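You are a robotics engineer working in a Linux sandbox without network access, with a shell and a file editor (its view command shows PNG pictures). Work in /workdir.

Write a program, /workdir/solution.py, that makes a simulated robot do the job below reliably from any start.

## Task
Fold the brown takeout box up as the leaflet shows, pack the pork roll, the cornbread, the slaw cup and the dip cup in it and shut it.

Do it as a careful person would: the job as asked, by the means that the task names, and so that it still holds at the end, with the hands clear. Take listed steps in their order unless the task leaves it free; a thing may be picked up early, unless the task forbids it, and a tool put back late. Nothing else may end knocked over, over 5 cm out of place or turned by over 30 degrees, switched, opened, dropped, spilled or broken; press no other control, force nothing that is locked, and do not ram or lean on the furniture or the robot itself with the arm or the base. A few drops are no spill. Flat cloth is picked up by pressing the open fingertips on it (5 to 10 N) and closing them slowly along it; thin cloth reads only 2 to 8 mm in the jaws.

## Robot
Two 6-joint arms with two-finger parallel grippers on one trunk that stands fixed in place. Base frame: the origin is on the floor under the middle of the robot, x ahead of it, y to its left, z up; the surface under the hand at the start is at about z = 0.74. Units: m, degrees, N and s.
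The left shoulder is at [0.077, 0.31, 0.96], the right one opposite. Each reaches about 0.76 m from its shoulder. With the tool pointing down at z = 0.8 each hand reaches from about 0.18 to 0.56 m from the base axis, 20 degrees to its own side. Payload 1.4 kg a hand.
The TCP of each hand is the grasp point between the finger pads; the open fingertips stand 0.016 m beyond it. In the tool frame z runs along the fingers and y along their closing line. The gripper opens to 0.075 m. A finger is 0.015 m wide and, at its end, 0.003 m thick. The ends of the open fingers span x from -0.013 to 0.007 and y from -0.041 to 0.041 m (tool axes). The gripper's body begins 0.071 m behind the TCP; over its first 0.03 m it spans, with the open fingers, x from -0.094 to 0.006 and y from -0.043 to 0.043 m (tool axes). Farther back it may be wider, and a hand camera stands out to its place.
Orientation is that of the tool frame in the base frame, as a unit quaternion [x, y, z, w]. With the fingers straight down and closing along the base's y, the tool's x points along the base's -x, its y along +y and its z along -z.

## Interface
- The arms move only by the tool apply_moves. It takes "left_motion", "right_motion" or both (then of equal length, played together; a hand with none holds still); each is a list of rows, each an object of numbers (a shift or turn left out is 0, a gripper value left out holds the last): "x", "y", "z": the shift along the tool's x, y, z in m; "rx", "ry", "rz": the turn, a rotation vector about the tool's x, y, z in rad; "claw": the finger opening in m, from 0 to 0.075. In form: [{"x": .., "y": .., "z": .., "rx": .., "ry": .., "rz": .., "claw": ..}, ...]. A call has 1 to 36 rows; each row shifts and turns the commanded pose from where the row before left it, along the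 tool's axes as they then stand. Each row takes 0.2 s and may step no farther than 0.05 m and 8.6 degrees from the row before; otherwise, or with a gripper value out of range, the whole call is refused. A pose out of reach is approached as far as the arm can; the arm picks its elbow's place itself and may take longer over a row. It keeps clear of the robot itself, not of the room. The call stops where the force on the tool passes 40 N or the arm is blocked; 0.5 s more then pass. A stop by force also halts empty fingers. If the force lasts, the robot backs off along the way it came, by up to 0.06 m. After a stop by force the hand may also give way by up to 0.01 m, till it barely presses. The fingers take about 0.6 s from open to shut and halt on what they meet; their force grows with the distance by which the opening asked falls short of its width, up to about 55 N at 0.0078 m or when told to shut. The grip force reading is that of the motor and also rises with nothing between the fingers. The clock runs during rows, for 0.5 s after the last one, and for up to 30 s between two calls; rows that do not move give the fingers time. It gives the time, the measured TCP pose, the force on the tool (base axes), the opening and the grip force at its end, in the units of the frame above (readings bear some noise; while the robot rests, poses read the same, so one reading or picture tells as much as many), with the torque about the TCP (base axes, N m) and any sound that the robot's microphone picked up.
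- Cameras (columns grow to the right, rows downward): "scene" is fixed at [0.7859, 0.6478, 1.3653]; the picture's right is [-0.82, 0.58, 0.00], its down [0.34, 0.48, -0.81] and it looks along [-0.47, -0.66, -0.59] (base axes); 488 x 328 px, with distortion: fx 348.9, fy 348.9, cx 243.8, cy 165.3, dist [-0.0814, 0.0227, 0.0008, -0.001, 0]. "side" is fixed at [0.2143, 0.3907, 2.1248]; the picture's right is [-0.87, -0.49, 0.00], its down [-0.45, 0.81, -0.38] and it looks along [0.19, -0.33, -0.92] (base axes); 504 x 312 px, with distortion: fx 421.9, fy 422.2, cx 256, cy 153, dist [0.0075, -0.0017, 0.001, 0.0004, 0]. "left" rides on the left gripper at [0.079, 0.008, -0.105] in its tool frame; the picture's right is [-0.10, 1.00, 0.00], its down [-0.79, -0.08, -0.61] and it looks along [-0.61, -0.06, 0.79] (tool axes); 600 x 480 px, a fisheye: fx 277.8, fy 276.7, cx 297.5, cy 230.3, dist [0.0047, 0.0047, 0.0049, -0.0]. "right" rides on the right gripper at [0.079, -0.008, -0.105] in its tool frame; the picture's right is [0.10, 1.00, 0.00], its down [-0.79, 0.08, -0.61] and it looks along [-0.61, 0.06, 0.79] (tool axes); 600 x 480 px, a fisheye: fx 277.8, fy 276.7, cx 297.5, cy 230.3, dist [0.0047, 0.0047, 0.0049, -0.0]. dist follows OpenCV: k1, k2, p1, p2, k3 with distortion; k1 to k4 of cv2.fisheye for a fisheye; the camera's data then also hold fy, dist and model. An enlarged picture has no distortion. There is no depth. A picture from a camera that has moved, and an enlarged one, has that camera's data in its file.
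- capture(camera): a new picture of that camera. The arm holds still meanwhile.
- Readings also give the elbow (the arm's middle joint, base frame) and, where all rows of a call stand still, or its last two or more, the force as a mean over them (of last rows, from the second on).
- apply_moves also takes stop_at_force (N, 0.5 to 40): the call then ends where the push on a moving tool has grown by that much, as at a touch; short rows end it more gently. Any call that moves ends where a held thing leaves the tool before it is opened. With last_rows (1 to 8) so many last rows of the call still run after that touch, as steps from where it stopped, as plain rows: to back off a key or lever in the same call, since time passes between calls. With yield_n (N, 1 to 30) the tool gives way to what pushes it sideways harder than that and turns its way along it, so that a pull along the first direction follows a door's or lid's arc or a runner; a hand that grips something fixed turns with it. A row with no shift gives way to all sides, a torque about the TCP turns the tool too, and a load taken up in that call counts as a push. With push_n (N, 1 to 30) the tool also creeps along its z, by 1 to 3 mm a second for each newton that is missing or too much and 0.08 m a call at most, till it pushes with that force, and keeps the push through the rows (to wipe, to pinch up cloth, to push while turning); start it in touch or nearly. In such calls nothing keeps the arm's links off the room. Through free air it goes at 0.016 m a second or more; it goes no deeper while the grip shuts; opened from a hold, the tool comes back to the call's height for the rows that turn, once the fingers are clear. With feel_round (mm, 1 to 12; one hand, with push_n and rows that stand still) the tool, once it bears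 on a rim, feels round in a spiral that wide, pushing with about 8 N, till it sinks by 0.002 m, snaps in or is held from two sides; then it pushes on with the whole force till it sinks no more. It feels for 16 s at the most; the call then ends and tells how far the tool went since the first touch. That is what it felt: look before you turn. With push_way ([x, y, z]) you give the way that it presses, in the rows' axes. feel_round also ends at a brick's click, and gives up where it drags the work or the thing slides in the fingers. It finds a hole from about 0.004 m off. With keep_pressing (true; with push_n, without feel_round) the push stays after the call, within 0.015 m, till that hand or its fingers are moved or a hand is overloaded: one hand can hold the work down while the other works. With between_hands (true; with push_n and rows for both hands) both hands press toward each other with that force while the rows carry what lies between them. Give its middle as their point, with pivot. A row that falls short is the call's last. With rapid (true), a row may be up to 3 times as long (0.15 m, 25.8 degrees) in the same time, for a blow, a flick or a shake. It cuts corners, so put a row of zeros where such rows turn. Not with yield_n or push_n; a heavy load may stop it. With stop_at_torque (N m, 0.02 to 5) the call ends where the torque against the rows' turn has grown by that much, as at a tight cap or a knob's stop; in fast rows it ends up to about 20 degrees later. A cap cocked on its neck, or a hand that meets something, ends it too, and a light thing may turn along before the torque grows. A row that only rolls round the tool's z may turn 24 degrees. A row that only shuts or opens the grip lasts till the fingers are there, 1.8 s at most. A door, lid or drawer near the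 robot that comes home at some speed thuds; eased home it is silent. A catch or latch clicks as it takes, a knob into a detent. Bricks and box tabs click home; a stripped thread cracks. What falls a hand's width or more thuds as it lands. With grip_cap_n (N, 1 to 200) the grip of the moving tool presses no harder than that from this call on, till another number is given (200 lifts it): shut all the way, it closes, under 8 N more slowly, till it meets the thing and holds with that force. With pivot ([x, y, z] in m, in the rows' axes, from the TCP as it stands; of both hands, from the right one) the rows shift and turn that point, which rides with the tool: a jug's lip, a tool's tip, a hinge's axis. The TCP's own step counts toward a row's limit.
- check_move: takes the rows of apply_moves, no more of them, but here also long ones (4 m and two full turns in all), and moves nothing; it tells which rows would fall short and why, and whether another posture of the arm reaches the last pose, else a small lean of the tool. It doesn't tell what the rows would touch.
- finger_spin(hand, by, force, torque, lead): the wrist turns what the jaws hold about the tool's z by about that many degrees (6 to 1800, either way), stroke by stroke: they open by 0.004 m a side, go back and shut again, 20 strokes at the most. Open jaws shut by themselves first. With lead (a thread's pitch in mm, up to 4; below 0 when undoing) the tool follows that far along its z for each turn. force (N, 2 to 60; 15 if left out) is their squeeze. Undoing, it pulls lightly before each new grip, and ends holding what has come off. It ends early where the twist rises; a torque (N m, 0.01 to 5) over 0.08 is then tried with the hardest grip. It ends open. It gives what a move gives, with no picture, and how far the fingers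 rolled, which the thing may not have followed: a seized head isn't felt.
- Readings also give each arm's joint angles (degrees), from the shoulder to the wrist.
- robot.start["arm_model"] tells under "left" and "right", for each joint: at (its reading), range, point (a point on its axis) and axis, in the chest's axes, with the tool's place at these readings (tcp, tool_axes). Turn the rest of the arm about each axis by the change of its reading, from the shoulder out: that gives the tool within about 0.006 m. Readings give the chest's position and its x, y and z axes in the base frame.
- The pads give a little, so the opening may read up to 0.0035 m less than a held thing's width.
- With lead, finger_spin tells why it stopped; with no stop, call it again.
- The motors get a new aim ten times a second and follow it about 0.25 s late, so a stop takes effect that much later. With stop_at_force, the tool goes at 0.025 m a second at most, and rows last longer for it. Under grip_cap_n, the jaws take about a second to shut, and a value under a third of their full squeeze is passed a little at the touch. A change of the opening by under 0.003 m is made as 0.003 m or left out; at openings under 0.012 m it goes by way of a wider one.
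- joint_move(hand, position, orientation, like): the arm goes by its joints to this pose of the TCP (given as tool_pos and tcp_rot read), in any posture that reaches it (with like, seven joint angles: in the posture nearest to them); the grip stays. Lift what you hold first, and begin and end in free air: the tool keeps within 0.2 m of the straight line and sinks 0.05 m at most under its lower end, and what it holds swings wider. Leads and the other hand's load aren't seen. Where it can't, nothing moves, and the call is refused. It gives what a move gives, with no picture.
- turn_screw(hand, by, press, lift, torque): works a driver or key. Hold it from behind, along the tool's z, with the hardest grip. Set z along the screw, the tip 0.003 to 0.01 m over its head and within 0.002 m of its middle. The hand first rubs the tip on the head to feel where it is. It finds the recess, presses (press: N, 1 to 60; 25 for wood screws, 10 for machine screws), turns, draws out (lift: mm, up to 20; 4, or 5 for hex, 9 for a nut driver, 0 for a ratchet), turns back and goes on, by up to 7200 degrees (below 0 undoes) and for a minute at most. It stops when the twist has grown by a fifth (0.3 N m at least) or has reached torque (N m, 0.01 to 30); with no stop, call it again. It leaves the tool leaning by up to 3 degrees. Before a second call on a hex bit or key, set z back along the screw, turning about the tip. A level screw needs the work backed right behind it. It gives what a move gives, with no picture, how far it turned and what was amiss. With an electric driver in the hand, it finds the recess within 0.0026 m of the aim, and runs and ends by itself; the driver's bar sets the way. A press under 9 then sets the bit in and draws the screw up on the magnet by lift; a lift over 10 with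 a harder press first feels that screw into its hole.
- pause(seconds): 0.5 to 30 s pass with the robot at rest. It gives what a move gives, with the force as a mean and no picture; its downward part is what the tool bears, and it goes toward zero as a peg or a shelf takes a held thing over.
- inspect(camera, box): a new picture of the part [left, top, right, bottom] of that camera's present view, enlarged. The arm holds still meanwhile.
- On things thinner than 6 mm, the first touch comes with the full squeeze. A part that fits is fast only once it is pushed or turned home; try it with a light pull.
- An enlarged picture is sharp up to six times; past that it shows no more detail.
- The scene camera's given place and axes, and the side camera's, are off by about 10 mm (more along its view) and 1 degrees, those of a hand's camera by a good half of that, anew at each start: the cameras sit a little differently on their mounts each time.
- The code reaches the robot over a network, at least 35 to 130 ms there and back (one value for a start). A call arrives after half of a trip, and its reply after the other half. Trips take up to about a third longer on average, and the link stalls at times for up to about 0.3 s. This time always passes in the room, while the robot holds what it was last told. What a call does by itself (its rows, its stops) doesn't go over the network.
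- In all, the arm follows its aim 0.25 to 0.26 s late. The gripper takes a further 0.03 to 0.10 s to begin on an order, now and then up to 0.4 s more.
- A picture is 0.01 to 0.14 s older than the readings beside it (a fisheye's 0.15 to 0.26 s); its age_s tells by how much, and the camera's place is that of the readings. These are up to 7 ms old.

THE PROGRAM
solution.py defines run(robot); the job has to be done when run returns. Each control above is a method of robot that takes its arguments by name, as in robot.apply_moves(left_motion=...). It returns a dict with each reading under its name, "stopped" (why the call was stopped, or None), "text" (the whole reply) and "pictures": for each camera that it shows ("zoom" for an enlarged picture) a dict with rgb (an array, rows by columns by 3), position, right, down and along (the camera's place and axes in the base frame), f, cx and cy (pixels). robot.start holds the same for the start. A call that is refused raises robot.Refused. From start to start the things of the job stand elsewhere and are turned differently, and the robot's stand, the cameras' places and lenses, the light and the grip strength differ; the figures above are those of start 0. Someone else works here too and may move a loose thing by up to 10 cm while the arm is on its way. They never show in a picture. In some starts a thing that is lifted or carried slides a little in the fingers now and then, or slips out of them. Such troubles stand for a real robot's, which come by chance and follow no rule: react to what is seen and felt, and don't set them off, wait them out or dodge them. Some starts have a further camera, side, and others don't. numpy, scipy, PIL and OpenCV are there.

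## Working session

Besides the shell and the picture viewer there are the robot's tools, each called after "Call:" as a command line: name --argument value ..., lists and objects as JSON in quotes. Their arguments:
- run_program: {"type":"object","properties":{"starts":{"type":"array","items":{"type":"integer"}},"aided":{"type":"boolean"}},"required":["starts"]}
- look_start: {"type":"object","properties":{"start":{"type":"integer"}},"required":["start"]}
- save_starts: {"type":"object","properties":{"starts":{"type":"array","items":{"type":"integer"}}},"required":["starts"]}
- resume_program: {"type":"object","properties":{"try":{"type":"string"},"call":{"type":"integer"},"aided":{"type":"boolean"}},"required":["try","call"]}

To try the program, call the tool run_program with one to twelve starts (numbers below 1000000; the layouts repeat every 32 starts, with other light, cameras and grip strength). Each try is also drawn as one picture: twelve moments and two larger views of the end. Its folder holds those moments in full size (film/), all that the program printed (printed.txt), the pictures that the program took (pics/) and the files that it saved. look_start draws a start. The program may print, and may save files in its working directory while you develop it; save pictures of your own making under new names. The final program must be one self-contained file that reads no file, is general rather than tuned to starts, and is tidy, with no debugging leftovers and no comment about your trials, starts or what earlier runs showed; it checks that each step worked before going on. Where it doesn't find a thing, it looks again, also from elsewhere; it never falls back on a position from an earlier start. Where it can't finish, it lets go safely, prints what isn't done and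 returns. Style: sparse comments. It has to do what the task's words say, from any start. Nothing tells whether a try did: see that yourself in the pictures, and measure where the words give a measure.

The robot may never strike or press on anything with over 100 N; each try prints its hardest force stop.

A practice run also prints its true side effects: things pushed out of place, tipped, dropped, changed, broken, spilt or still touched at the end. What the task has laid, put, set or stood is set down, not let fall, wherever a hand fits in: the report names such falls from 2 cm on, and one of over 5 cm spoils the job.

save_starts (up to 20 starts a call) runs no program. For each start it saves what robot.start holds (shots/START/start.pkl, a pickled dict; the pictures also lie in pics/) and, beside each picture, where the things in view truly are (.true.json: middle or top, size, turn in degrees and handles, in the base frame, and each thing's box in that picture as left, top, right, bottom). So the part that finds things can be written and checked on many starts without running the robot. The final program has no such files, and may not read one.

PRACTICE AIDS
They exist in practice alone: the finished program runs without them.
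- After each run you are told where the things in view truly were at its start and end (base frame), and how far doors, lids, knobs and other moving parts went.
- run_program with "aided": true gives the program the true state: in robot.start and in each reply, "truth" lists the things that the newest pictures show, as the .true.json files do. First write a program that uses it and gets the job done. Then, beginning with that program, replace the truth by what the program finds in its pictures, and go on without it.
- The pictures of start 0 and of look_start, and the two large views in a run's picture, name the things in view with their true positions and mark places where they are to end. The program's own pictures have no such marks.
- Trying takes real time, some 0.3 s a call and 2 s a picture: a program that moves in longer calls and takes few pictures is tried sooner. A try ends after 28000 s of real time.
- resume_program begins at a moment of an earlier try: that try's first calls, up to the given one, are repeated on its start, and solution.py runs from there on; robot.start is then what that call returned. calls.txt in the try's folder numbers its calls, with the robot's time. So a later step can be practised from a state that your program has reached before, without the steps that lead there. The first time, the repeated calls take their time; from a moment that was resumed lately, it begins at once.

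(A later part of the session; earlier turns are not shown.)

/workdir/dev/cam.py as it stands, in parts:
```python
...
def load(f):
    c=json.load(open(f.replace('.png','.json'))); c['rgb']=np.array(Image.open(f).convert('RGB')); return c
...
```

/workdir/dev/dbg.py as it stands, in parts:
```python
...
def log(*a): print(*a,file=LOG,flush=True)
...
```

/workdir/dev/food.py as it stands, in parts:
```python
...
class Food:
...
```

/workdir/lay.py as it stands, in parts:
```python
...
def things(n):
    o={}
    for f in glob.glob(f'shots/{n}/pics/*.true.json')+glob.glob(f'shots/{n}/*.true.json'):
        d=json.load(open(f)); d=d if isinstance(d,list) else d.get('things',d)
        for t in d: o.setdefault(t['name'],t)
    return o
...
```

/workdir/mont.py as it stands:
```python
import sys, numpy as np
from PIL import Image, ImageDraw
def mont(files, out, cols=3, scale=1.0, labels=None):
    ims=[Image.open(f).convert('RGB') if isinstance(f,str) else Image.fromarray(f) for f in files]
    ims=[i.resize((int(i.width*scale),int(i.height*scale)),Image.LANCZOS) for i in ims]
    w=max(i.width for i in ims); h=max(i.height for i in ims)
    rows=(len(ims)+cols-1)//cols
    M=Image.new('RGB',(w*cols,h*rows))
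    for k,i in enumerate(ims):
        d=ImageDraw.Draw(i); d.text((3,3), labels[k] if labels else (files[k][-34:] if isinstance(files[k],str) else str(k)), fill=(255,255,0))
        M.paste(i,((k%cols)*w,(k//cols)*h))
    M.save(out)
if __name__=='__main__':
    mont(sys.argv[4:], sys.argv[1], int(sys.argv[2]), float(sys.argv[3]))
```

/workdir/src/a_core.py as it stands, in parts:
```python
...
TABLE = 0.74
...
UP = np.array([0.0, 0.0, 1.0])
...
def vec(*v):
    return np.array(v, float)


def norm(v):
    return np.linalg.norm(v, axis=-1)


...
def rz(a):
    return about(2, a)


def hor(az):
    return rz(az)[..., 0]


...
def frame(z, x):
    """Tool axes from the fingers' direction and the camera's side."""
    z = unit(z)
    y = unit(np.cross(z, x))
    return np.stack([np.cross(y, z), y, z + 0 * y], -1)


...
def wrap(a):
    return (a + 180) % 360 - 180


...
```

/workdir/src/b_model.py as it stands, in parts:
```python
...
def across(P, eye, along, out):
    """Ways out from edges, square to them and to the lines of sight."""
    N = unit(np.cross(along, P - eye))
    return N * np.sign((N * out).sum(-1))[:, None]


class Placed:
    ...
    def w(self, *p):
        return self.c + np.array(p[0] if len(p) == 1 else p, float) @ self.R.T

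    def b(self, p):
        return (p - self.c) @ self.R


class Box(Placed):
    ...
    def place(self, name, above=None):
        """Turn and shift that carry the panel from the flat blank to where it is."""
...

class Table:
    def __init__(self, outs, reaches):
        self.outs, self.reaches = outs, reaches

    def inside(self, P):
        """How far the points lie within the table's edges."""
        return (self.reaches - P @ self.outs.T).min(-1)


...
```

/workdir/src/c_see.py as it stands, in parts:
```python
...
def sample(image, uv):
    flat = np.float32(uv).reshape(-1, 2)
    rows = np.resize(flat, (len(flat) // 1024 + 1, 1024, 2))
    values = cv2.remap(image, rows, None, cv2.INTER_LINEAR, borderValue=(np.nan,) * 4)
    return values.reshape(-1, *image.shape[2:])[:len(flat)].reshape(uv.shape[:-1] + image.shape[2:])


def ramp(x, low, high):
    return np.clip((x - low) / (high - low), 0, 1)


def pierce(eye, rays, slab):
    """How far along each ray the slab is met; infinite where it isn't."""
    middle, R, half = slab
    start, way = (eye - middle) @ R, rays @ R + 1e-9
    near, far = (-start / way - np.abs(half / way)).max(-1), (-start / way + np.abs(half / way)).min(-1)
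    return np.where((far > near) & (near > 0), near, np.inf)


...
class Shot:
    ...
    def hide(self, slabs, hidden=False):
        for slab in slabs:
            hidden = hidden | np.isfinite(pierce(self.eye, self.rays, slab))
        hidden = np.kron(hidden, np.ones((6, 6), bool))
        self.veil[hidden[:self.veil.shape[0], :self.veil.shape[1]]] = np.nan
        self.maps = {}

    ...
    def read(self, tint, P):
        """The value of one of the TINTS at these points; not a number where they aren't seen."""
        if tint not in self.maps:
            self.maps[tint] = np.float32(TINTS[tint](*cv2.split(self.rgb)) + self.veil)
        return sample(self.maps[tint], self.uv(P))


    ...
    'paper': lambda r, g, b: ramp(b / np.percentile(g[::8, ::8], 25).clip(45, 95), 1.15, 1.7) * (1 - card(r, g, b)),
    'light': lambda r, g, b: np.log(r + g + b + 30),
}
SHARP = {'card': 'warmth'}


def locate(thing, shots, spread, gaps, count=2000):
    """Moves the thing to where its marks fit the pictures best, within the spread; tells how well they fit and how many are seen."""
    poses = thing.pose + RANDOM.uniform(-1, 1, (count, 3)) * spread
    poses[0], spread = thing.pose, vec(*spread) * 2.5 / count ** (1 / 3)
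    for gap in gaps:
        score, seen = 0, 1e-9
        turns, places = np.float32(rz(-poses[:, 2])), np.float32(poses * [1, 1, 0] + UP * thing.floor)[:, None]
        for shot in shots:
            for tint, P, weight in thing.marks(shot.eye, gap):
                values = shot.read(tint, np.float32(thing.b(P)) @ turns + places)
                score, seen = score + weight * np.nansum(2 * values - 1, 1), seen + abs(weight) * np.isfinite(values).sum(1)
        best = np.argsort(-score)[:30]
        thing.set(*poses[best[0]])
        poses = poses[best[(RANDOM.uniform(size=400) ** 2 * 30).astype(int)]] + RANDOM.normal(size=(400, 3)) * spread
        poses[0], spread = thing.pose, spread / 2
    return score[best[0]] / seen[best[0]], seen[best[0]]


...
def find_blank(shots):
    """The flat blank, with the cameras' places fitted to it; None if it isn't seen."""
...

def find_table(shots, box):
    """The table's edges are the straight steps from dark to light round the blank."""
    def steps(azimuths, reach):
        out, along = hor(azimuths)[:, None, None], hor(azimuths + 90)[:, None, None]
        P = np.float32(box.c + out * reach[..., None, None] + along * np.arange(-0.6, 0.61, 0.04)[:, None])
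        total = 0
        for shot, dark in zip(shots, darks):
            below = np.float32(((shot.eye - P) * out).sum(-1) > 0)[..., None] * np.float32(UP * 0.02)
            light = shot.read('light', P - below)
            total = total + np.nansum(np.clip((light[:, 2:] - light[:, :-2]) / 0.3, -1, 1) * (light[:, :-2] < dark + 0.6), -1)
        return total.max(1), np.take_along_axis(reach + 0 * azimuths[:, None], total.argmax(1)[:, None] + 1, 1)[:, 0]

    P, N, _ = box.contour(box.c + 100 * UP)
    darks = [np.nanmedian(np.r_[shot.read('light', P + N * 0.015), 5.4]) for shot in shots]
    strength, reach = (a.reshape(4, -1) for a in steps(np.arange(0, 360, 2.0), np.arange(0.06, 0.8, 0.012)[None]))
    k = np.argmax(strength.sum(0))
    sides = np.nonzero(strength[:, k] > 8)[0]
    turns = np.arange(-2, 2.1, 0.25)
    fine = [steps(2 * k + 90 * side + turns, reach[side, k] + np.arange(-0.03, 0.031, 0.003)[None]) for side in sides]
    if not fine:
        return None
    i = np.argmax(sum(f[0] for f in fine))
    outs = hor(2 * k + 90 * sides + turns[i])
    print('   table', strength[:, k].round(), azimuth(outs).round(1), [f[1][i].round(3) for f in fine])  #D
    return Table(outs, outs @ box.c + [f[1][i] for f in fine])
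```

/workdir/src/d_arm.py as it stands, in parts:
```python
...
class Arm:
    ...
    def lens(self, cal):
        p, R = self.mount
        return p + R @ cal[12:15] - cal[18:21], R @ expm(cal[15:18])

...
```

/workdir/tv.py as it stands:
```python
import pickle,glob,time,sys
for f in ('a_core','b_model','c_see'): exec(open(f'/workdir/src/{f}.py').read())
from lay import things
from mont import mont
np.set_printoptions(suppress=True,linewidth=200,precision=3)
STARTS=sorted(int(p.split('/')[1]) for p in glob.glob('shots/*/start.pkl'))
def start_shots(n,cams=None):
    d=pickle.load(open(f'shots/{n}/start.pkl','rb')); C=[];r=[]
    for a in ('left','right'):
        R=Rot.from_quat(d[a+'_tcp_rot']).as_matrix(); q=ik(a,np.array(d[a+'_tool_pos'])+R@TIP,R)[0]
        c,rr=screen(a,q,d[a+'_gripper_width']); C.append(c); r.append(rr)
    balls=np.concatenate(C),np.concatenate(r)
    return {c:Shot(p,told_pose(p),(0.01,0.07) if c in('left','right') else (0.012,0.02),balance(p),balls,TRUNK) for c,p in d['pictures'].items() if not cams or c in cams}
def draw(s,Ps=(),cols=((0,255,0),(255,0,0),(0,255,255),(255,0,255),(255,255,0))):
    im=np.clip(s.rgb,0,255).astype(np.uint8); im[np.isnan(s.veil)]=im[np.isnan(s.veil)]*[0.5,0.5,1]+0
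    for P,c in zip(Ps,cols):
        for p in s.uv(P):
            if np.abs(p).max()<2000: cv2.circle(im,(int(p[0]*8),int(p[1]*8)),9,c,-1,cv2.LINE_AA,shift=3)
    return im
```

View /workdir/m.png

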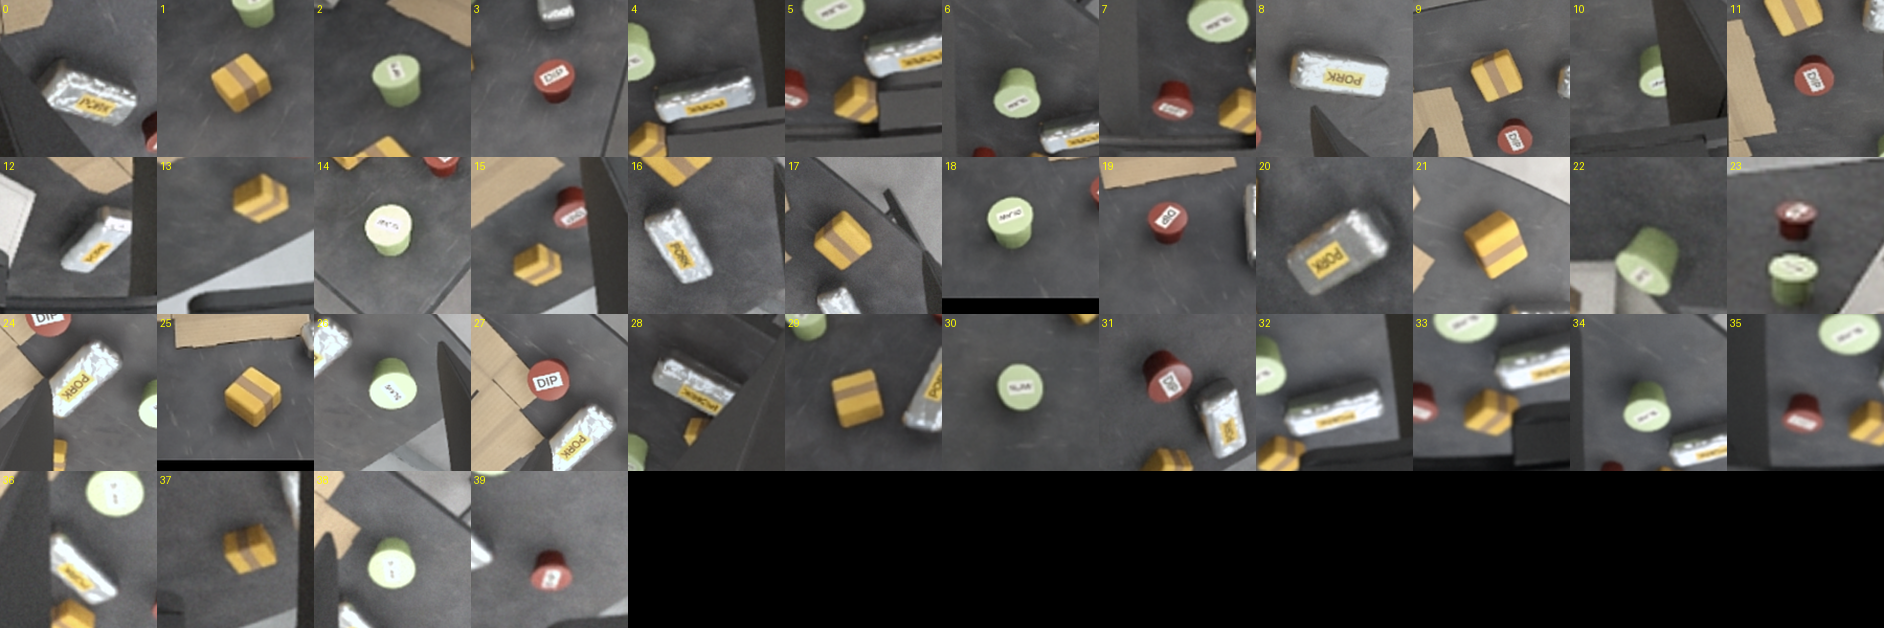

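View /workdir/m2.png

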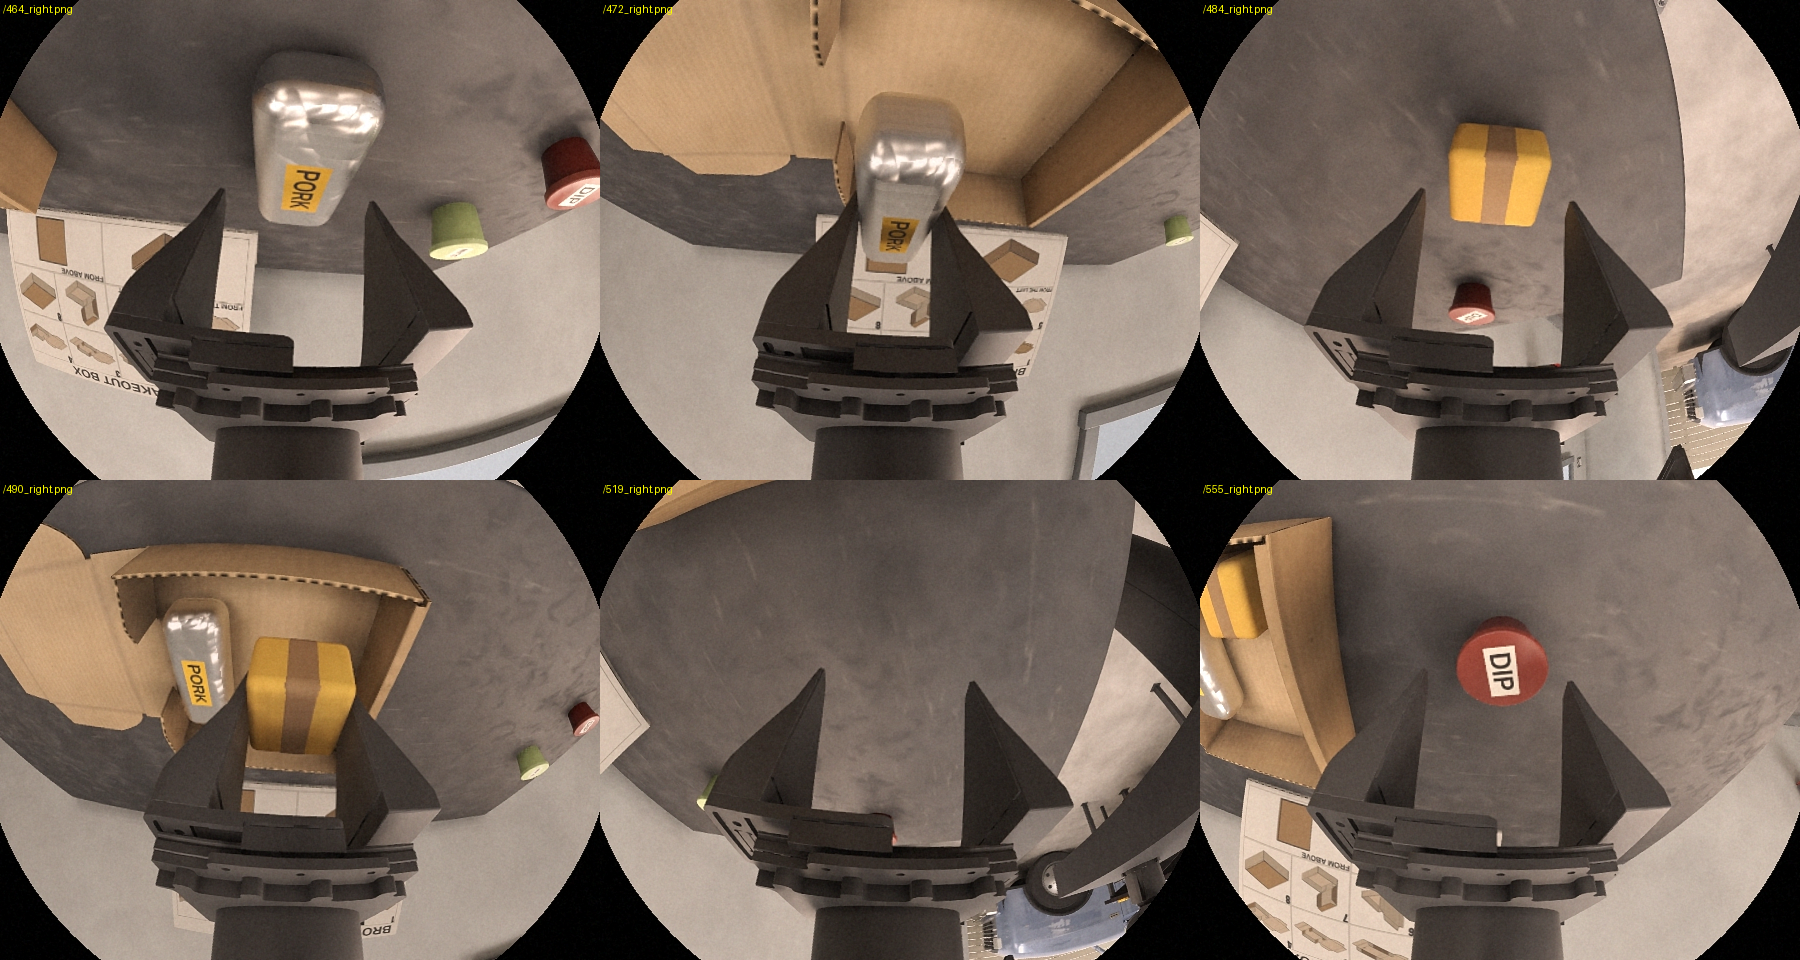

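```bash
cd /workdir; awk '/^def run/,0' runs/081_start17/*.py; echo ------; awk '/^def run/,0' runs/072_start17/*.py; cat runs/072_start17/log.txt | tail -25; echo -----; awk '/^def run/,0' runs/074_start17/*.py; head -3 runs/084_start17/calls.txt; tail -3 runs/084_start17/calls.txt; cat runs/084_start17/pics/*zoom*.json | head -c 900
```

```text
def run(robot):
    H,L,R,B=resume(robot,'/workdir/runs/074_start17/s9.pkl'); HIDE.update(('lbe','rbe','rs','rfe','lfe','ls','top','iw','fw'))
    try:
        for n,top in (('near wing',165),('far wing',165),('flap',108)):
            H.lift(n,(-.02,0,.02))
            spots=[B.w(x,y,CARD) for x in (-.04,0,.04) for y in (.17,.2,.23)[n=='flap':]]
            H.fold([tuck_sweep(B,n,a,top) for a in (-.02,0,.02)],spots,load=12,hold=2)
        keep(H,'s10')
        boxes=[B]+[B.bent({'back':a,'lid':a/10}) for a in (10,20,32,45,58)]
        n='near wing'
        spots=[B.w(-0.058,y,CARD) for y in (-.02,-.035)]
        arm,holder,haul,Q=H.pair([Haul(boxes,n,vec(0.028,al,0),(n,),sw) for sw in (0.8,1) for al in (-.03,-.01)],spots,10,('right',))
        first=haul.touches[0]
        arm.go(first.P+first.away*0.012); arm.settle(2); arm.go(first.P); arm.grip(0,8,hold=1)
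        log('w',arm.width)
        for t in haul.touches[1:]:
            H.braced(arm,holder,[(t.P,t.turn@Q,t.box.hinge('lid')[1]@vec(0.5,0,1),ZERO,None,2)])
        log(tstr(robot.pause(seconds=5)))
        H.braced(arm,holder,[(t.P,t.turn@Q) for t in haul.touches[-2:1:-1]]); log('back',tstr(arm.last))
        tip,Q=arm.goal
        arm.path([(tip,Q,ZERO,ZERO,0.03,3),(tip-Q[:,2]*0.05,Q)],grip_cap_n=200)
        log(H.T.take(arm.last)); H.park(arm); H.unpin(holder); H.park(holder); H.T.look()
        keep(H,'s11')
        shut(H)
    except (Failed,AssertionError,ValueError) as e:
        log('FAIL',e); keep(H,'s_fail')
    robot.capture(camera='scene'); robot.capture(camera='side')
------
def run(robot):
    H,L,R,B=resume(robot,'/workdir/runs/070_start17/s6.pkl'); HIDE.update(('lbe','rbe','rs','rfe'))
    arm,holder=L,R; H.anchor,H.counter=holder.pos,np.zeros(3)
    try:
        tip,Rr=arm.goal
        H.T.take(arm.last)
        tip=arm.pos
        for f,cap in ((14,40),(18,15),(18,15),(18,8)):
            arm.path([(tip,Rr,-UP*f,ZERO,0.0,8)],grip_cap_n=cap)
            log(f,cap,(arm.pos-tip)@B.R*1000,arm.force,arm.width,arm.last['left_finger_force'],tstr(arm.last))
        arm.path([(tip,Rr,-UP*3,ZERO,0.0,3)],grip_cap_n=15); log(tstr(arm.last))
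        H.unpin(holder)
        best=-9,
        mine=H.balls(arm)
        for x in (-0.05,-0.07,-0.085):
            P=B.w(x,-0.0915+0.005,0.057)
            Rs=postures('right',P); tips=P+UP*lowest(Rs)[:,None]
            s=rate(holder,[(tips+UP*0.02,Rs,ZERO,B,CHAIN+('far','far front ear'),0),(tips,Rs,-UP*15,B,CHAIN+('far','far front ear'),0)],H.things)
            q=holder.joints(tips,Rs); asked=loaded('right',q,-UP*15)
            g=np.minimum(ball_gap(*coarse(*body('right',q)),*mine),ball_gap(*coarse(*body('right',asked)),*mine))
            s=np.minimum(s,g/0.04)-0.2*(1+Rs[:,2,2]); i=np.argmax(s)
            if s[i]>best[0]: best=s[i],tips[i],Rs[i],g[i]
        _,P,Q,g=best; log('best',best[0],B.b(P),Q[:,2]@B.R,Q[:,0]@B.R,g)
        H.travel(holder,P+UP*0.03,Q); holder.go(P+UP*0.008); holder.settle()
        for f in (3,7,11,15,19):
            holder.path([(P,Q,-UP*f*holder.bearable((P,Q,-UP*f,ZERO)),ZERO,None,4)])
            log(f,(holder.pos-P)@B.R*1000,holder.force,tstr(holder.last))
        robot.capture(camera='right')
        holder.go(P+UP*0.03); log('up',tstr(holder.last))
        arm.path([(tip,Rr,ZERO,ZERO,0.045,5),(tip+UP*0.06,Rr)],grip_cap_n=200); log('open',tstr(arm.last))
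        log(tstr(robot.pause(seconds=3)))
        keep(H,'s7')
        robot.capture(camera=arm.name); robot.capture(camera=holder.name)
    except (Failed,AssertionError) as e:
        log('FAIL',e)
    robot.capture(camera='scene')
14 40 [ 0.5 -1.  -2.7] [-4.6  3.8 17.4] 0.0092 33.6 [405 -244 175] fw=90 iw=110 ls=90 top=70
18 15 [ 1.8 -1.9 -5.2] [-3.5  4.3 19.2] 0.0098 18.3 [405 -244 175] fw=90 iw=101 ls=90 top=79
NOTE left heard: click, click
18 15 [ 1.8 -1.9 -5.3] [-2.8  2.6 19.9] 0.0098 18.3 [405 -244 175] fw=90 iw=101 ls=90 top=79
18 8 [  2.8  -1.8 -16.2] [ 0.4 -0.7 15.1] 0.0106 10.2 [405 -243 175] fw=90 iw=99 ls=90 top=81
[405 -243 175] fw=90 iw=99 ls=90 top=81
best 0.9603429077667622 [-0.1 -0.1  0.1] [ 0.1 -0.5 -0.9] [ 0.5  0.8 -0.4] 0.040290453
3 [-0.6  1.7 -1.2] [-5.6 -1.   3.6] [404 -244 174] fw=90 iw=99 ls=90 top=81
7 [ 0.2  1.7 -1.6] [-5.5 -1.   8.1] [404 -244 174] fw=90 iw=99 ls=90 top=81
11 [-0.1  2.3 -2. ] [-4.9  0.3 11.7] [404 -244 174] fw=90 iw=99 ls=90 top=81
15 [ 0.1  2.8 -2.1] [-3.1 -0.4 16.2] [404 -244 174] fw=90 iw=99 ls=90 top=81
19 [ 0.6  3.3 -2.4] [-0.3 -0.5 20.1] [404 -244 174] fw=90 iw=99 ls=90 top=81
up [404 -244 174] fw=90 iw=99 lfe=90 ls=90 top=81
open [404 -245 174] fw=90 iw=98 lfe=90 ls=90 top=81
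[404 -245 174] fw=90 iw=98 lfe=90 ls=90 top=81
-----
def run(robot):
    H,L,R,B=resume(robot,'/workdir/runs/073_start17/s8.pkl'); HIDE.update(('lbe','rbe','rs','rfe','lfe','ls','top','iw','fw'))
    try:
        H.T.take(robot.start); B.angles.update(front=90,top=81,inner=98)
        H.things=Food('slaw cup',.652,.117,0).slabs()
        goal=Box(0.39,0.03,180,B.angles)
        arm,haul,Q=H.haul([Haul([between(B,goal,f) for f in np.linspace(0,1,5)],'front',vec(0.028,a,0.003),CHAIN+('near front ear','far front ear')) for a in (0,)])
        tip,Q=arm.goal
        arm.path([(tip,Q,ZERO,ZERO,0.025,3),(tip+UP*0.05,Q)],grip_cap_n=200)
        H.T.take(arm.last); H.park(arm); H.T.look()
        keep(H,'s9')
        for n,top in (('flap',165),('near wing',128),('far wing',128)):
            H.lift(n,(-.02,0,.02))
            spots=[B.w(x,y,CARD) for x in (-.04,0,.04) for y in (.17,.2,.23)[n=='flap':]]
            H.fold([tuck_sweep(B,n,a,top) for a in (-.02,0,.02)],spots,load=10,hold=2)
            keep(H,'s_'+n[:3])
    except (Failed,AssertionError) as e:
        log('FAIL',e)
    robot.capture(camera='scene'); robot.capture(camera='side')
1 1.6 s apply_moves
2 4.0 s apply_moves
3 7.7 s apply_moves
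684 1164.0 s capture
685 1164.1 s inspect
686 1166.0 s apply_moves
{"position": [-0.01, -0.7373, 1.5349], "right": [0.7598, -0.6502, 0.0], "down": [-0.4898, -0.5723, -0.6577], "along": [0.4276, 0.4997, -0.7533], "f": 822.3, "cx": 333.6, "cy": 209.5, "age_s": 0.086}{"position": [-0.01, -0.7373, 1.5349], "right": [0.7598, -0.6502, 0.0], "down": [-0.4898, -0.5723, -0.6577], "along": [0.4276, 0.4997, -0.7533], "f": 2014.4, "cx": 461.2, "cy": 296.3, "age_s": 0.099}{"position": [0.1799, -0.0529, 1.9093], "right": [0.2608, -0.9654, 0.0], "down": [-0.9449, -0.2553, -0.2048], "along": [0.1977, 0.0534, -0.9788], "f": 1017.0, "cx": 179.5, "cy": 127.1, "age_s": 0.071}{"position": [0.1799, -0.0529, 1.9093], "right": [0.2608, -0.9654, 0.0], "down": [-0.9449, -0.2553, -0.2048], "along": [0.1977, 0.0534, -0.9788], "f": 2082.4, "cx": 100.7, "cy": 88.7, "age_s": 0.071}{"position": [0.2615, 0.2761, 1.0179], "right": [0.7483, 0.6626, -0.0312], "down": [0.4306, -0.4494, 0.7
```

```bash
cd /workdir; cat > t.py <<'E'
from tv import *
tiles=[]
for n in (0,4,9,16,22,13,27,33,36,5,12,20):
    o=things(n); sh=start_shots(n); L=list(sh.values()); b=find_blank(L); sh=dict(zip(sh,L))
    t=o['brown takeout box']; dy=wrap(t['yaw']-b.yaw)
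    f=o['pork roll']; c=np.array(f['centre']); c=b.c+rz(-dy)@(c-vec(*t['centre'][:2],TABLE))
    for k in ('scene','side'):
        if k not in sh: continue
        s=sh[k]; a,bb=np.meshgrid(np.arange(-.08,.08,.0005),np.arange(-.04,.04,.0005))
        P=c+UP*0.019+np.stack([a,-bb,0*a],-1)@rz(f['yaw']-dy).T
        im=np.nan_to_num(sample(np.float32(s.lens['rgb']),s.uv(P))).astype(np.uint8)
        for x in range(0,320,20): im[78:82,x]=(0,255,0)
        for y in range(0,160,20): im[y,158:162]=(0,255,0)
        tiles.append(im)
mont(tiles,'m.png',6,1.0)
E
python3 t.py >/dev/null
```

```text
(no output)
```

View /workdir/m.png

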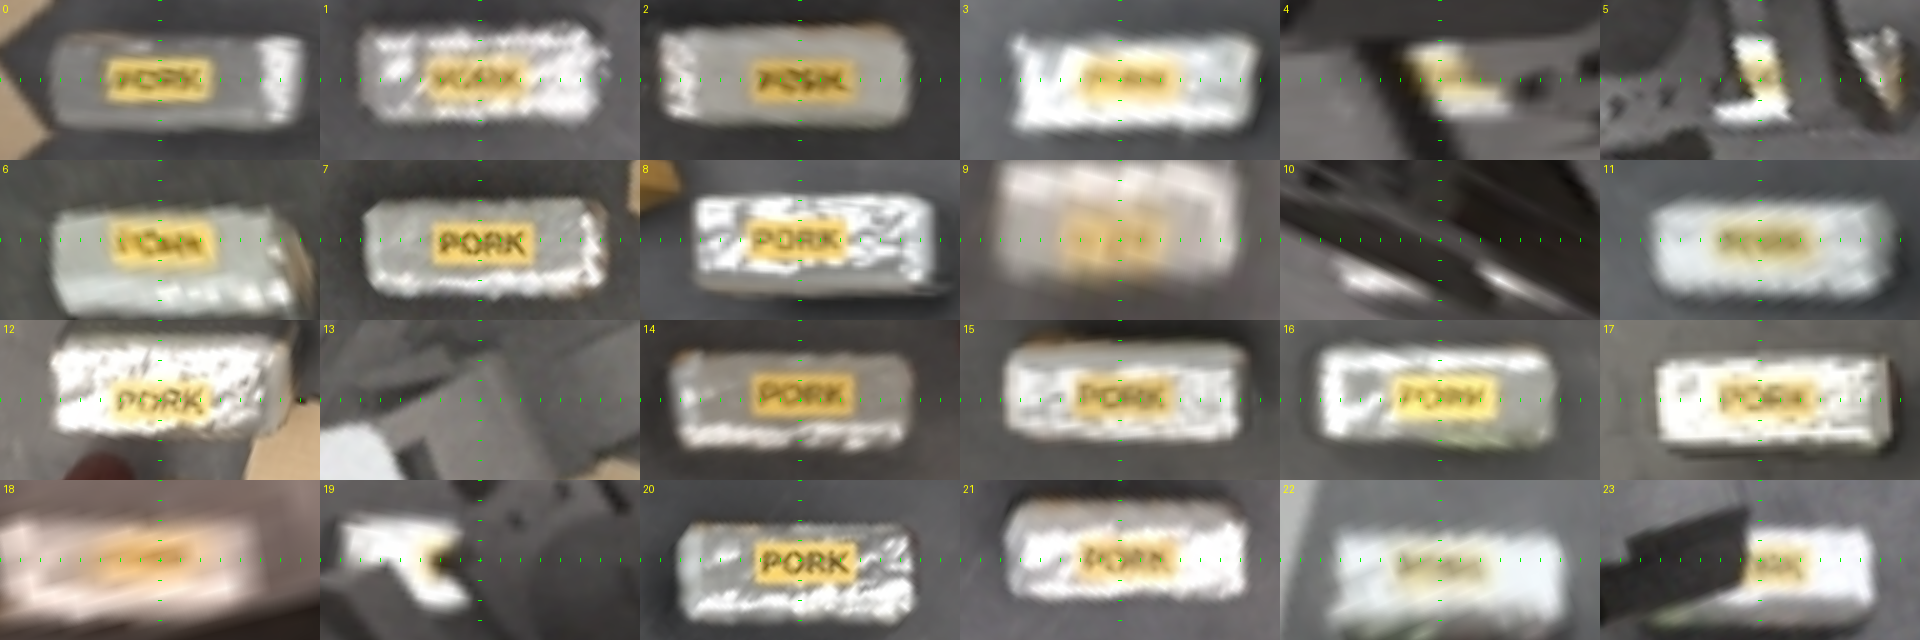

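```bash
cd /workdir; python3 - <<'E'
s=open('src/b_model.py').read()
s=s.replace('''class Table:
''','''class Food(Placed):
    KINDS = {'pork roll': ('card', 0.125, 0.052, 0.038), 'cornbread': ('yellow', 0.052, 0.052, 0.034),
             'slaw cup': ('green', 0.056, 0.056, 0.04), 'dip cup': ('red', 0.05, 0.05, 0.032)}

    def __init__(self, name, x, y, yaw, floor=TABLE):
        self.name, self.floor, self.tint, self.size = name, floor, self.KINDS[name][0], vec(*self.KINDS[name][1:])
        self.round, self.long = 'cup' in name, name == 'pork roll'
        super().__init__(x, y, yaw)

    def slabs(self):
        middle, half = self.c + UP * self.size[2] / 2, self.size / 2
        return [(middle, rz(a), half * [0.98, 0.55, 1]) for a in (0, 60, 120)] if self.round else [(middle, self.R, half)]

    def balls(self):
        spots = self.w(np.outer((-0.037, 0, 0.037) if self.long else (0,), (1, 0, 0)) + UP * 0.02)
        return spots, np.full(len(spots), self.size[1] / 2 + 0.005 * (not self.round))

    def turns(self):
        """Turns after which it looks the same."""
        return np.arange(0, 360, 15 if self.round else 180 if self.long else 90)

    def corners(self):
        """Corners of its coloured part: the whole of it, or the pork roll's label."""
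        x, y, top = self.size * [0.5, 0.5, 1]
        if self.round:
            return np.concatenate([hor(np.arange(0, 360, 15)) * x * r + UP * z for r, z in ((1, top - 0.001), (1, top - 0.003), (0.8, 0))])
        ends = [(0.0255, 0.0105, top)] if self.long else [(x - a, y - b, z) for z in (0.002, top - 0.002) for a, b in ((0.003, 0.0005), (0.0005, 0.003))]
        return np.array([(i * a, j * b, z) for a, b, z in ends for i in (1, -1) for j in (1, -1)])

    def marks(self, eye, gap):
        eye = eye if gap < 0.008 else self.c + 100 * UP
        P = self.w(self.corners())
        Q = (P - eye) @ frame(P.mean(0) - eye, vec(1, 0.3, 0))
        P = P[cv2.convexHull(np.float32(Q[:, :2] / Q[:, 2:] * norm(eye - self.c) * 1000), returnPoints=False)[:, 0]]
        ends = np.r_[P, P[:1]]
        done = np.r_[0, np.cumsum(norm(np.diff(ends, axis=0)))]
        A, B = (np.stack([np.interp((np.arange(36) + share) / 36 * done[-1], done, v) for v in ends.T], 1) for share in (0.45, 0.55))
        N = across(A, eye, B - A, A - P.mean(0)) * np.resize([0.5, 1.4, 0.9], (36, 1))
        inside = A - N * min(gap, 0.005)
        if self.tint == 'yellow':
            inside = inside[np.abs(self.b(inside)[:, :2]).min(1) > 0.01]
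        marks = [(self.tint, inside, 1.2 * 36 / len(inside)), (self.tint, A + N * gap, -0.8)]
        if self.long:
            foil = self.w([(x, y, self.size[2]) for x in (-0.05, -0.038, 0.038, 0.05) for y in (-0.012, 0, 0.012)])
            marks += [('paper', foil, 0.8), ('card', foil, -0.8)]
        return marks


class Table:
''')
open('src/b_model.py','w').write(s)
s=open('src/c_see.py').read()
s=s.replace('''    'light': lambda r, g, b: np.log(r + g + b + 30),
''','''    'light': lambda r, g, b: np.log(r + g + b + 30),
    'red': lambda r, g, b: ramp((r - 2 * g + b) / (r + g + b + 30), 0.06, 0.14),
    'yellow': lambda r, g, b: ramp((g - b) / (r + g + b + 30), 0.12, 0.18) * (r > g),
    'green': lambda r, g, b: np.maximum(ramp(np.minimum(g - b, 3 * (g - r)) / (r + g + b + 30), 0.02, 0.07), 0.6 * ramp(np.minimum(g, g + b - r + 40), 225, 240)),
''')
s=s.replace('''def locate(thing, shots, spread, gaps, count=2000):''','''def locate(thing, shots, spread, gaps, count=2000, screens=()):''')
s=s.replace('''                values = shot.read(tint, np.float32(thing.b(P)) @ turns + places)
''','''                for slab in screens if gap < 0.008 else ():
                    P = P[pierce(shot.eye, P - shot.eye, slab) > 1]
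                values = shot.read(tint, np.float32(thing.b(P)) @ turns + places)
''')
s=s.replace('''def find_table(shots, box):''','''def find_food(name, shots, near, spread, screens, floor=TABLE):
    """The food, if it is seen within the spread round that place."""
    food = Food(name, *near[:2], 0, floor)
    turn = 0 if food.round else food.turns()[1] / 2
    locate(food, shots, (spread, spread, turn), (0.014, 0.01), int(np.clip(spread ** 2 * 1e5 * (1 + turn / 30), 500, 40000)))
    locate(food, shots, (0.015, 0.015, turn / 2), (0.007, 0.005), 400, screens)
    fit, seen = locate(food, shots, (0.004, 0.004, turn / 8), (0.003, 0.002, 0.0015), 400, screens)
    food.fit = fit, seen  #D
    return food if fit > 0.3 and seen > 25 else None


def find_table(shots, box):''')
open('src/c_see.py','w').write(s)
E
cat > t.py <<'E'
from tv import *
LAY=pickle.load(open('layouts.pkl','rb')); np.set_printoptions(precision=1)
t0=time.time()
for n in STARTS[:32]:
    o=things(n); sh=start_shots(n); L=list(sh.values()); b=find_blank(L); sh=dict(zip(sh,L))
    t=o['brown takeout box']; dy=wrap(t['yaw']-b.yaw); out=[]
    L=[sh[k] for k in ('scene','side') if k in sh]; done=[]
    for name in ('cornbread','slaw cup','dip cup','pork roll'):
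        f=LAY[n%32]['foods'][name]; c=b.c+rz(-dy)@(vec(*f[:2],TABLE)-vec(*t['centre'][:2],TABLE))
        g=find_food(name,L,b.w(0,-0.3,0),0.35,done)
        if g:
            per=g.turns()[1]; out.append('%s %4.0f %3.0f f%.2f s%3.0f'%(name[0],norm(g.c-c)*1000,0 if g.round else (g.yaw-f[2]+dy+per/2)%per-per/2,*g.fit))
            if name=='cornbread':
                for s in L: s.hide(g.slabs())
        else: out.append(name[0]+' none'+' '*15)
    print(n,len(L),' | '.join(out),file=sys.stderr)
print(time.time()-t0,file=sys.stderr)
E
python3 t.py >/dev/null
```

```text
0 2 c none                | s none                | d none                | p    1   1 f0.55 s182
1 2 c none                | s none                | d none                | p  458 -31 f0.36 s182
2 2 c none                | s none                | d none                | p  560 -13 f0.40 s182
3 2 c none                | s none                | d none                | p none               
4 2 c none                | s none                | d none                | p    2   0 f0.51 s182
5 2 c none                | s none                | d none                | p  508  72 f0.38 s182
6 2 c none                | s none                | d none                | p none               
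7 2 c none                | s none                | d    3   0 f0.35 s144 | p    2  -1 f0.59 s182
8 2 c none                | s none                | d    4   0 f0.32 s144 | p    2   1 f0.34 s182
9 2 c none                | s none                | d none                | p  467  55 f0.40 s182
10 2 c none                | s none                | d none                | p    3  -1 f0.49 s182
11 2 c none                | s none                | d none                | p none               
12 2 c none                | s    1   0 f0.34 s144 | d none                | p    3  -1 f0.55 s182
13 2 c none                | s none                | d none                | p  382  46 f0.37 s182
14 2 c none                | s none                | d none                | p    2   3 f0.42 s182
15 2 c none                | s    5   0 f0.36 s 78 | d none                | p  453 -42 f0.33 s182
16 2 c none                | s none                | d    3   0 f0.36 s144 | p    3   0 f0.65 s182
17 2 c none                | s none                | d none                | p  262 -37 f0.36 s182
18 2 c none                | s none                | d none                | p    5  -3 f0.48 s182
19 2 c none                | s none                | d none                | p  438  83 f0.41 s182
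20 2 c none                | s none                | d none                | p none               
21 2 c none                | s none                | d none                | p  601  -8 f0.39 s182
22 2 c none                | s none                | d none                | p    2  -0 f0.53 s182
23 2 c none                | s none                | d none                | p  451   9 f0.32 s182
24 2 c none                | s none                | d    1   0 f0.37 s128 | p    3   0 f0.49 s157
25 2 c none                | s none                | d    4   0 f0.31 s144 | p    3   2 f0.57 s182
26 2 c none                | s none                | d none                | p none               
27 2 c none                | s none                | d none                | p none               
28 2 c none                | s none                | d none                | p    4   2 f0.33 s182
29 2 c none                | s none                | d none                | p    4  -1 f0.39 s182
30 2 c none                | s none                | d none                | p    1   2 f0.54 s182
32 2 c none                | s none                | d none                | p  421 -56 f0.34 s182
110.82448244094849
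```

```bash
cd /workdir; python3 - <<'E'
s=open('src/c_see.py').read()
a=s.index('def find_food'); b=s.index('def find_table')
s=s[:a]+'''def find_food(name, shots, near, spread, screens, floor=TABLE):
    """The food, if it is seen within the spread round that place."""
    kind = Food(name, 0, 0, 0)
    steps = np.arange(-spread, spread, 0.004)
    P = np.float32(np.stack(np.meshgrid(near[0] + steps, near[1] + steps, floor + kind.size[2] - 0.003), -1)[:, :, 0])
    values = np.float32([shot.read(kind.tint, P) for shot in shots])
    tint = np.nansum(values, 0) / np.float32(np.isfinite(values).sum(0) + 0.5)
    spots = cv2.GaussianBlur(tint, (0, 0), 1.7 if kind.long else 3) - cv2.GaussianBlur(tint, (0, 0), 8)
    peaks = np.nonzero((spots >= cv2.dilate(spots, np.ones((11, 11)))) & (spots > max(0.08, 0.5 * spots.max())))
    turn, best = 0 if kind.round else kind.turns()[1] / 2, (0.45, None)
    for place in P[peaks][np.argsort(-spots[peaks])[:4]]:
        food = Food(name, *place[:2], 0, floor)
        locate(food, shots, (0.012, 0.012, turn), (0.0079,), 500, screens)
        fit, seen = locate(food, shots, (0.006, 0.006, turn / 3), (0.007, 0.005), 300, screens)
        food.fit = fit, seen  #D
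        if fit > best[0] and seen > 25:
            best = fit, food
    if best[1]:
        locate(best[1], shots, (0.003, 0.003, turn / 10), (0.003, 0.002, 0.0015), 300, screens)
    return best[1]


'''+s[b:]
open('src/c_see.py','w').write(s)
E
sed -i 's/STARTS\[:32\]/STARTS[:36]/' t.py; python3 t.py >/dev/null; cat fmap4.txt | tail -6; cat fmap26.txt | tail -4
```

```text
 0.45 0.35 -12 |  30l   0-  83r  83r  37l   0-   0-  81l  80r  80r   0- |  69r   0r   0r 100r 100r  92l
 0.05 0.35  12 |   0-   0-   0-  72r  88l  83r  96l   0-   0-   0-  87r |   0r  27r  45l   0r   0r  12r
 0.15 0.35  12 |  62l   0-   0-  77r  89l  71r  96l   0-  57r  50r  90r |  96r   0r  62r   0r   0r   0r
 0.25 0.35  12 |  81l   0-  80r  77r  88l  16r  95l   0r   0-  77r  92r |  96r   0r  62l   0r   0r   0r
 0.35 0.35  12 |  81l   0-  85r  66r  87l   0-  92l  74l   0-  79r  89r |  85r   0r  62l 100r   0r  98r
 0.45 0.35  12 |  30l   0-  85r  33r  74l   0-   0-  80l   0-  80r  29r |  69r   0r  26l  98r   0r  84r
-0.15 0.46  15 |  76l   0-  85r   0-  83r  85l  90l   0-   0-   0-  82r |  76r   0r  62r  65r   0r  88r
-0.05 0.46  15 |  73r  70l  88r   0-  86r  84l  92l   0-   0-   0r  88r |  80l  69l  62r  65r   0r  93r
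 0.05 0.46  15 |  82r  72l  89r  10r  88l  83l  89l  70l   0-  79r  92r |  85l  75l  62l   0r   0r  93r
 0.15 0.46  15 |  81r  58l  88r  14l  85l  81l  85l  64l   0r  80r  56r |  85l  80l  62l   9l   0r  89r0 2 c none                | s    1   0 f0.61 s144 | d    3   0 f0.51 s144 | p    1   1 f0.88 s182
1 2 c none                | s none                | d    2   0 f0.58 s144 | p    2   2 f0.66 s182
2 2 c none                | s    6   0 f0.50 s127 | d none                | p    1  -1 f0.68 s118
3 2 c none                | s none                | d    2   0 f0.49 s144 | p none               
4 2 c none                | s    5   0 f0.53 s144 | d    4   0 f0.50 s144 | p    2   0 f0.83 s182
5 2 c none                | s none                | d none                | p  259  -9 f0.51 s 86
6 2 c none                | s none                | d none                | p    4  -0 f0.52 s182
7 2 c none                | s    1   0 f0.50 s144 | d    3   0 f0.66 s144 | p    2   0 f0.90 s182
8 2 c none                | s    4   0 f0.52 s144 | d    4   0 f0.65 s144 | p    3   1 f0.69 s182
9 2 c none                | s none                | d none                | p  467  56 f0.57 s182
10 2 c none                | s    3   0 f0.58 s144 | d    2   0 f0.53 s144 | p    3  -1 f0.83 s182
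11 2 c none                | s none                | d    2   0 f0.55 s144 | p    3  -2 f0.57 s182
12 2 c none                | s    1   0 f0.74 s144 | d    3   0 f0.58 s142 | p    3  -1 f0.86 s182
13 2 c none                | s none                | d none                | p  382  44 f0.53 s181
14 2 c none                | s    2   0 f0.49 s144 | d none                | p    2   2 f0.77 s182
15 2 c none                | s    5   0 f0.70 s 81 | d    3   0 f0.52 s144 | p    4   1 f0.60 s182
16 2 c none                | s none                | d    3   0 f0.70 s144 | p    2   1 f0.92 s182
17 2 c none                | s    6   0 f0.56 s 72 | d none                | p    2 -10 f0.72 s 97
18 2 c none                | s none                | d none                | p    4  -2 f0.79 s182
19 2 c none                | s none                | d none                | p    2  -1 f0.57 s182
20 2 c none                | s none                | d none                | p  415  75 f0.49 s182
21 2 c none                | s    2   0 f0.49 s144 | d none                | p    6  -1 f0.82 s 91
22 2 c none                | s    3   0 f0.59 s144 | d none                | p    2   0 f0.78 s182
23 2 c none                | s    4   0 f0.53 s101 | d none                | p    2   1 f0.82 s129
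24 2 c none                | s none                | d none                | p    2  -0 f0.82 s159
25 2 c none                | s    5   0 f0.56 s144 | d    4   0 f0.63 s144 | p    3   1 f0.87 s182
26 2 c none                | s    3   0 f0.61 s 72 | d none                | p    4   4 f0.87 s 94
27 2 c none                | s    1   0 f0.50 s126 | d none                | p   59 -76 f0.60 s 91
28 2 c none                | s    3   0 f0.55 s144 | d none                | p    3   3 f0.67 s182
29 2 c none                | s    6   0 f0.51 s144 | d    4   0 f0.51 s144 | p    3  -0 f0.69 s182
30 2 c none                | s    5   0 f0.56 s134 | d    1   0 f0.51 s128 | p    1   2 f0.84 s182
32 2 c none                | s    1   0 f0.47 s144 | d none                | p  421 -56 f0.51 s182
33 2 c none                | s    5   0 f0.72 s144 | d    2   0 f0.66 s144 | p    3   1 f0.88 s182
34 2 c none                | s    5   0 f0.65 s 72 | d none                | p  564 -13 f0.52 s178
35 2 c none                | s    5   0 f0.55 s144 | d    2   0 f0.58 s144 | p  483 -34 f0.47 s182
36 2 c none                | s    5   0 f0.48 s144 | d    4   0 f0.51 s144 | p    3   1 f0.72 s182
40.855124950408936
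```

```bash
cd /workdir; cat > t2.py <<'E'
from tv import *
LAY=pickle.load(open('layouts.pkl','rb'))
tiles=[]
for n in (0,22,16):
    o=things(n); sh=start_shots(n); L=list(sh.values()); b=find_blank(L); sh=dict(zip(sh,L))
    t=o['brown takeout box']; dy=wrap(t['yaw']-b.yaw)
    for name in ('cornbread','slaw cup','dip cup'):
      for k in ('scene','side'):
        f=LAY[n%32]['foods'][name]; c=b.c+rz(-dy)@(vec(*f[:2],TABLE)-vec(*t['centre'][:2],TABLE)); g=Food(name,*c[:2],f[2]-dy); s=sh[k]
        uv=s.uv(g.c+UP*.02); K=5; M=np.array([[K,0,100-K*uv[0]],[0,K,100-K*uv[1]]],float)
        s.read(g.tint,g.c[None])
        a=cv2.warpAffine(np.clip(s.rgb,0,255).astype(np.uint8),M,(200,200),flags=cv2.INTER_CUBIC); m=cv2.warpAffine(np.nan_to_num(s.maps[g.tint],nan=.3)*255,M,(200,200)).astype(np.uint8); m=np.dstack([m]*3)
        for (tint,P,w) in g.marks(s.eye,0.005):
            for p in s.uv(P)@M[:,:2].T+M[:,2]: cv2.circle(m,(int(p[0]),int(p[1])),1,(0,255,0) if w>0 else (255,0,0),-1)
        tiles.append(np.hstack([a,m]))
mont(tiles,'m.png',4,1.1)
E
python3 t2.py >/dev/null
```

```text
(no output)
```

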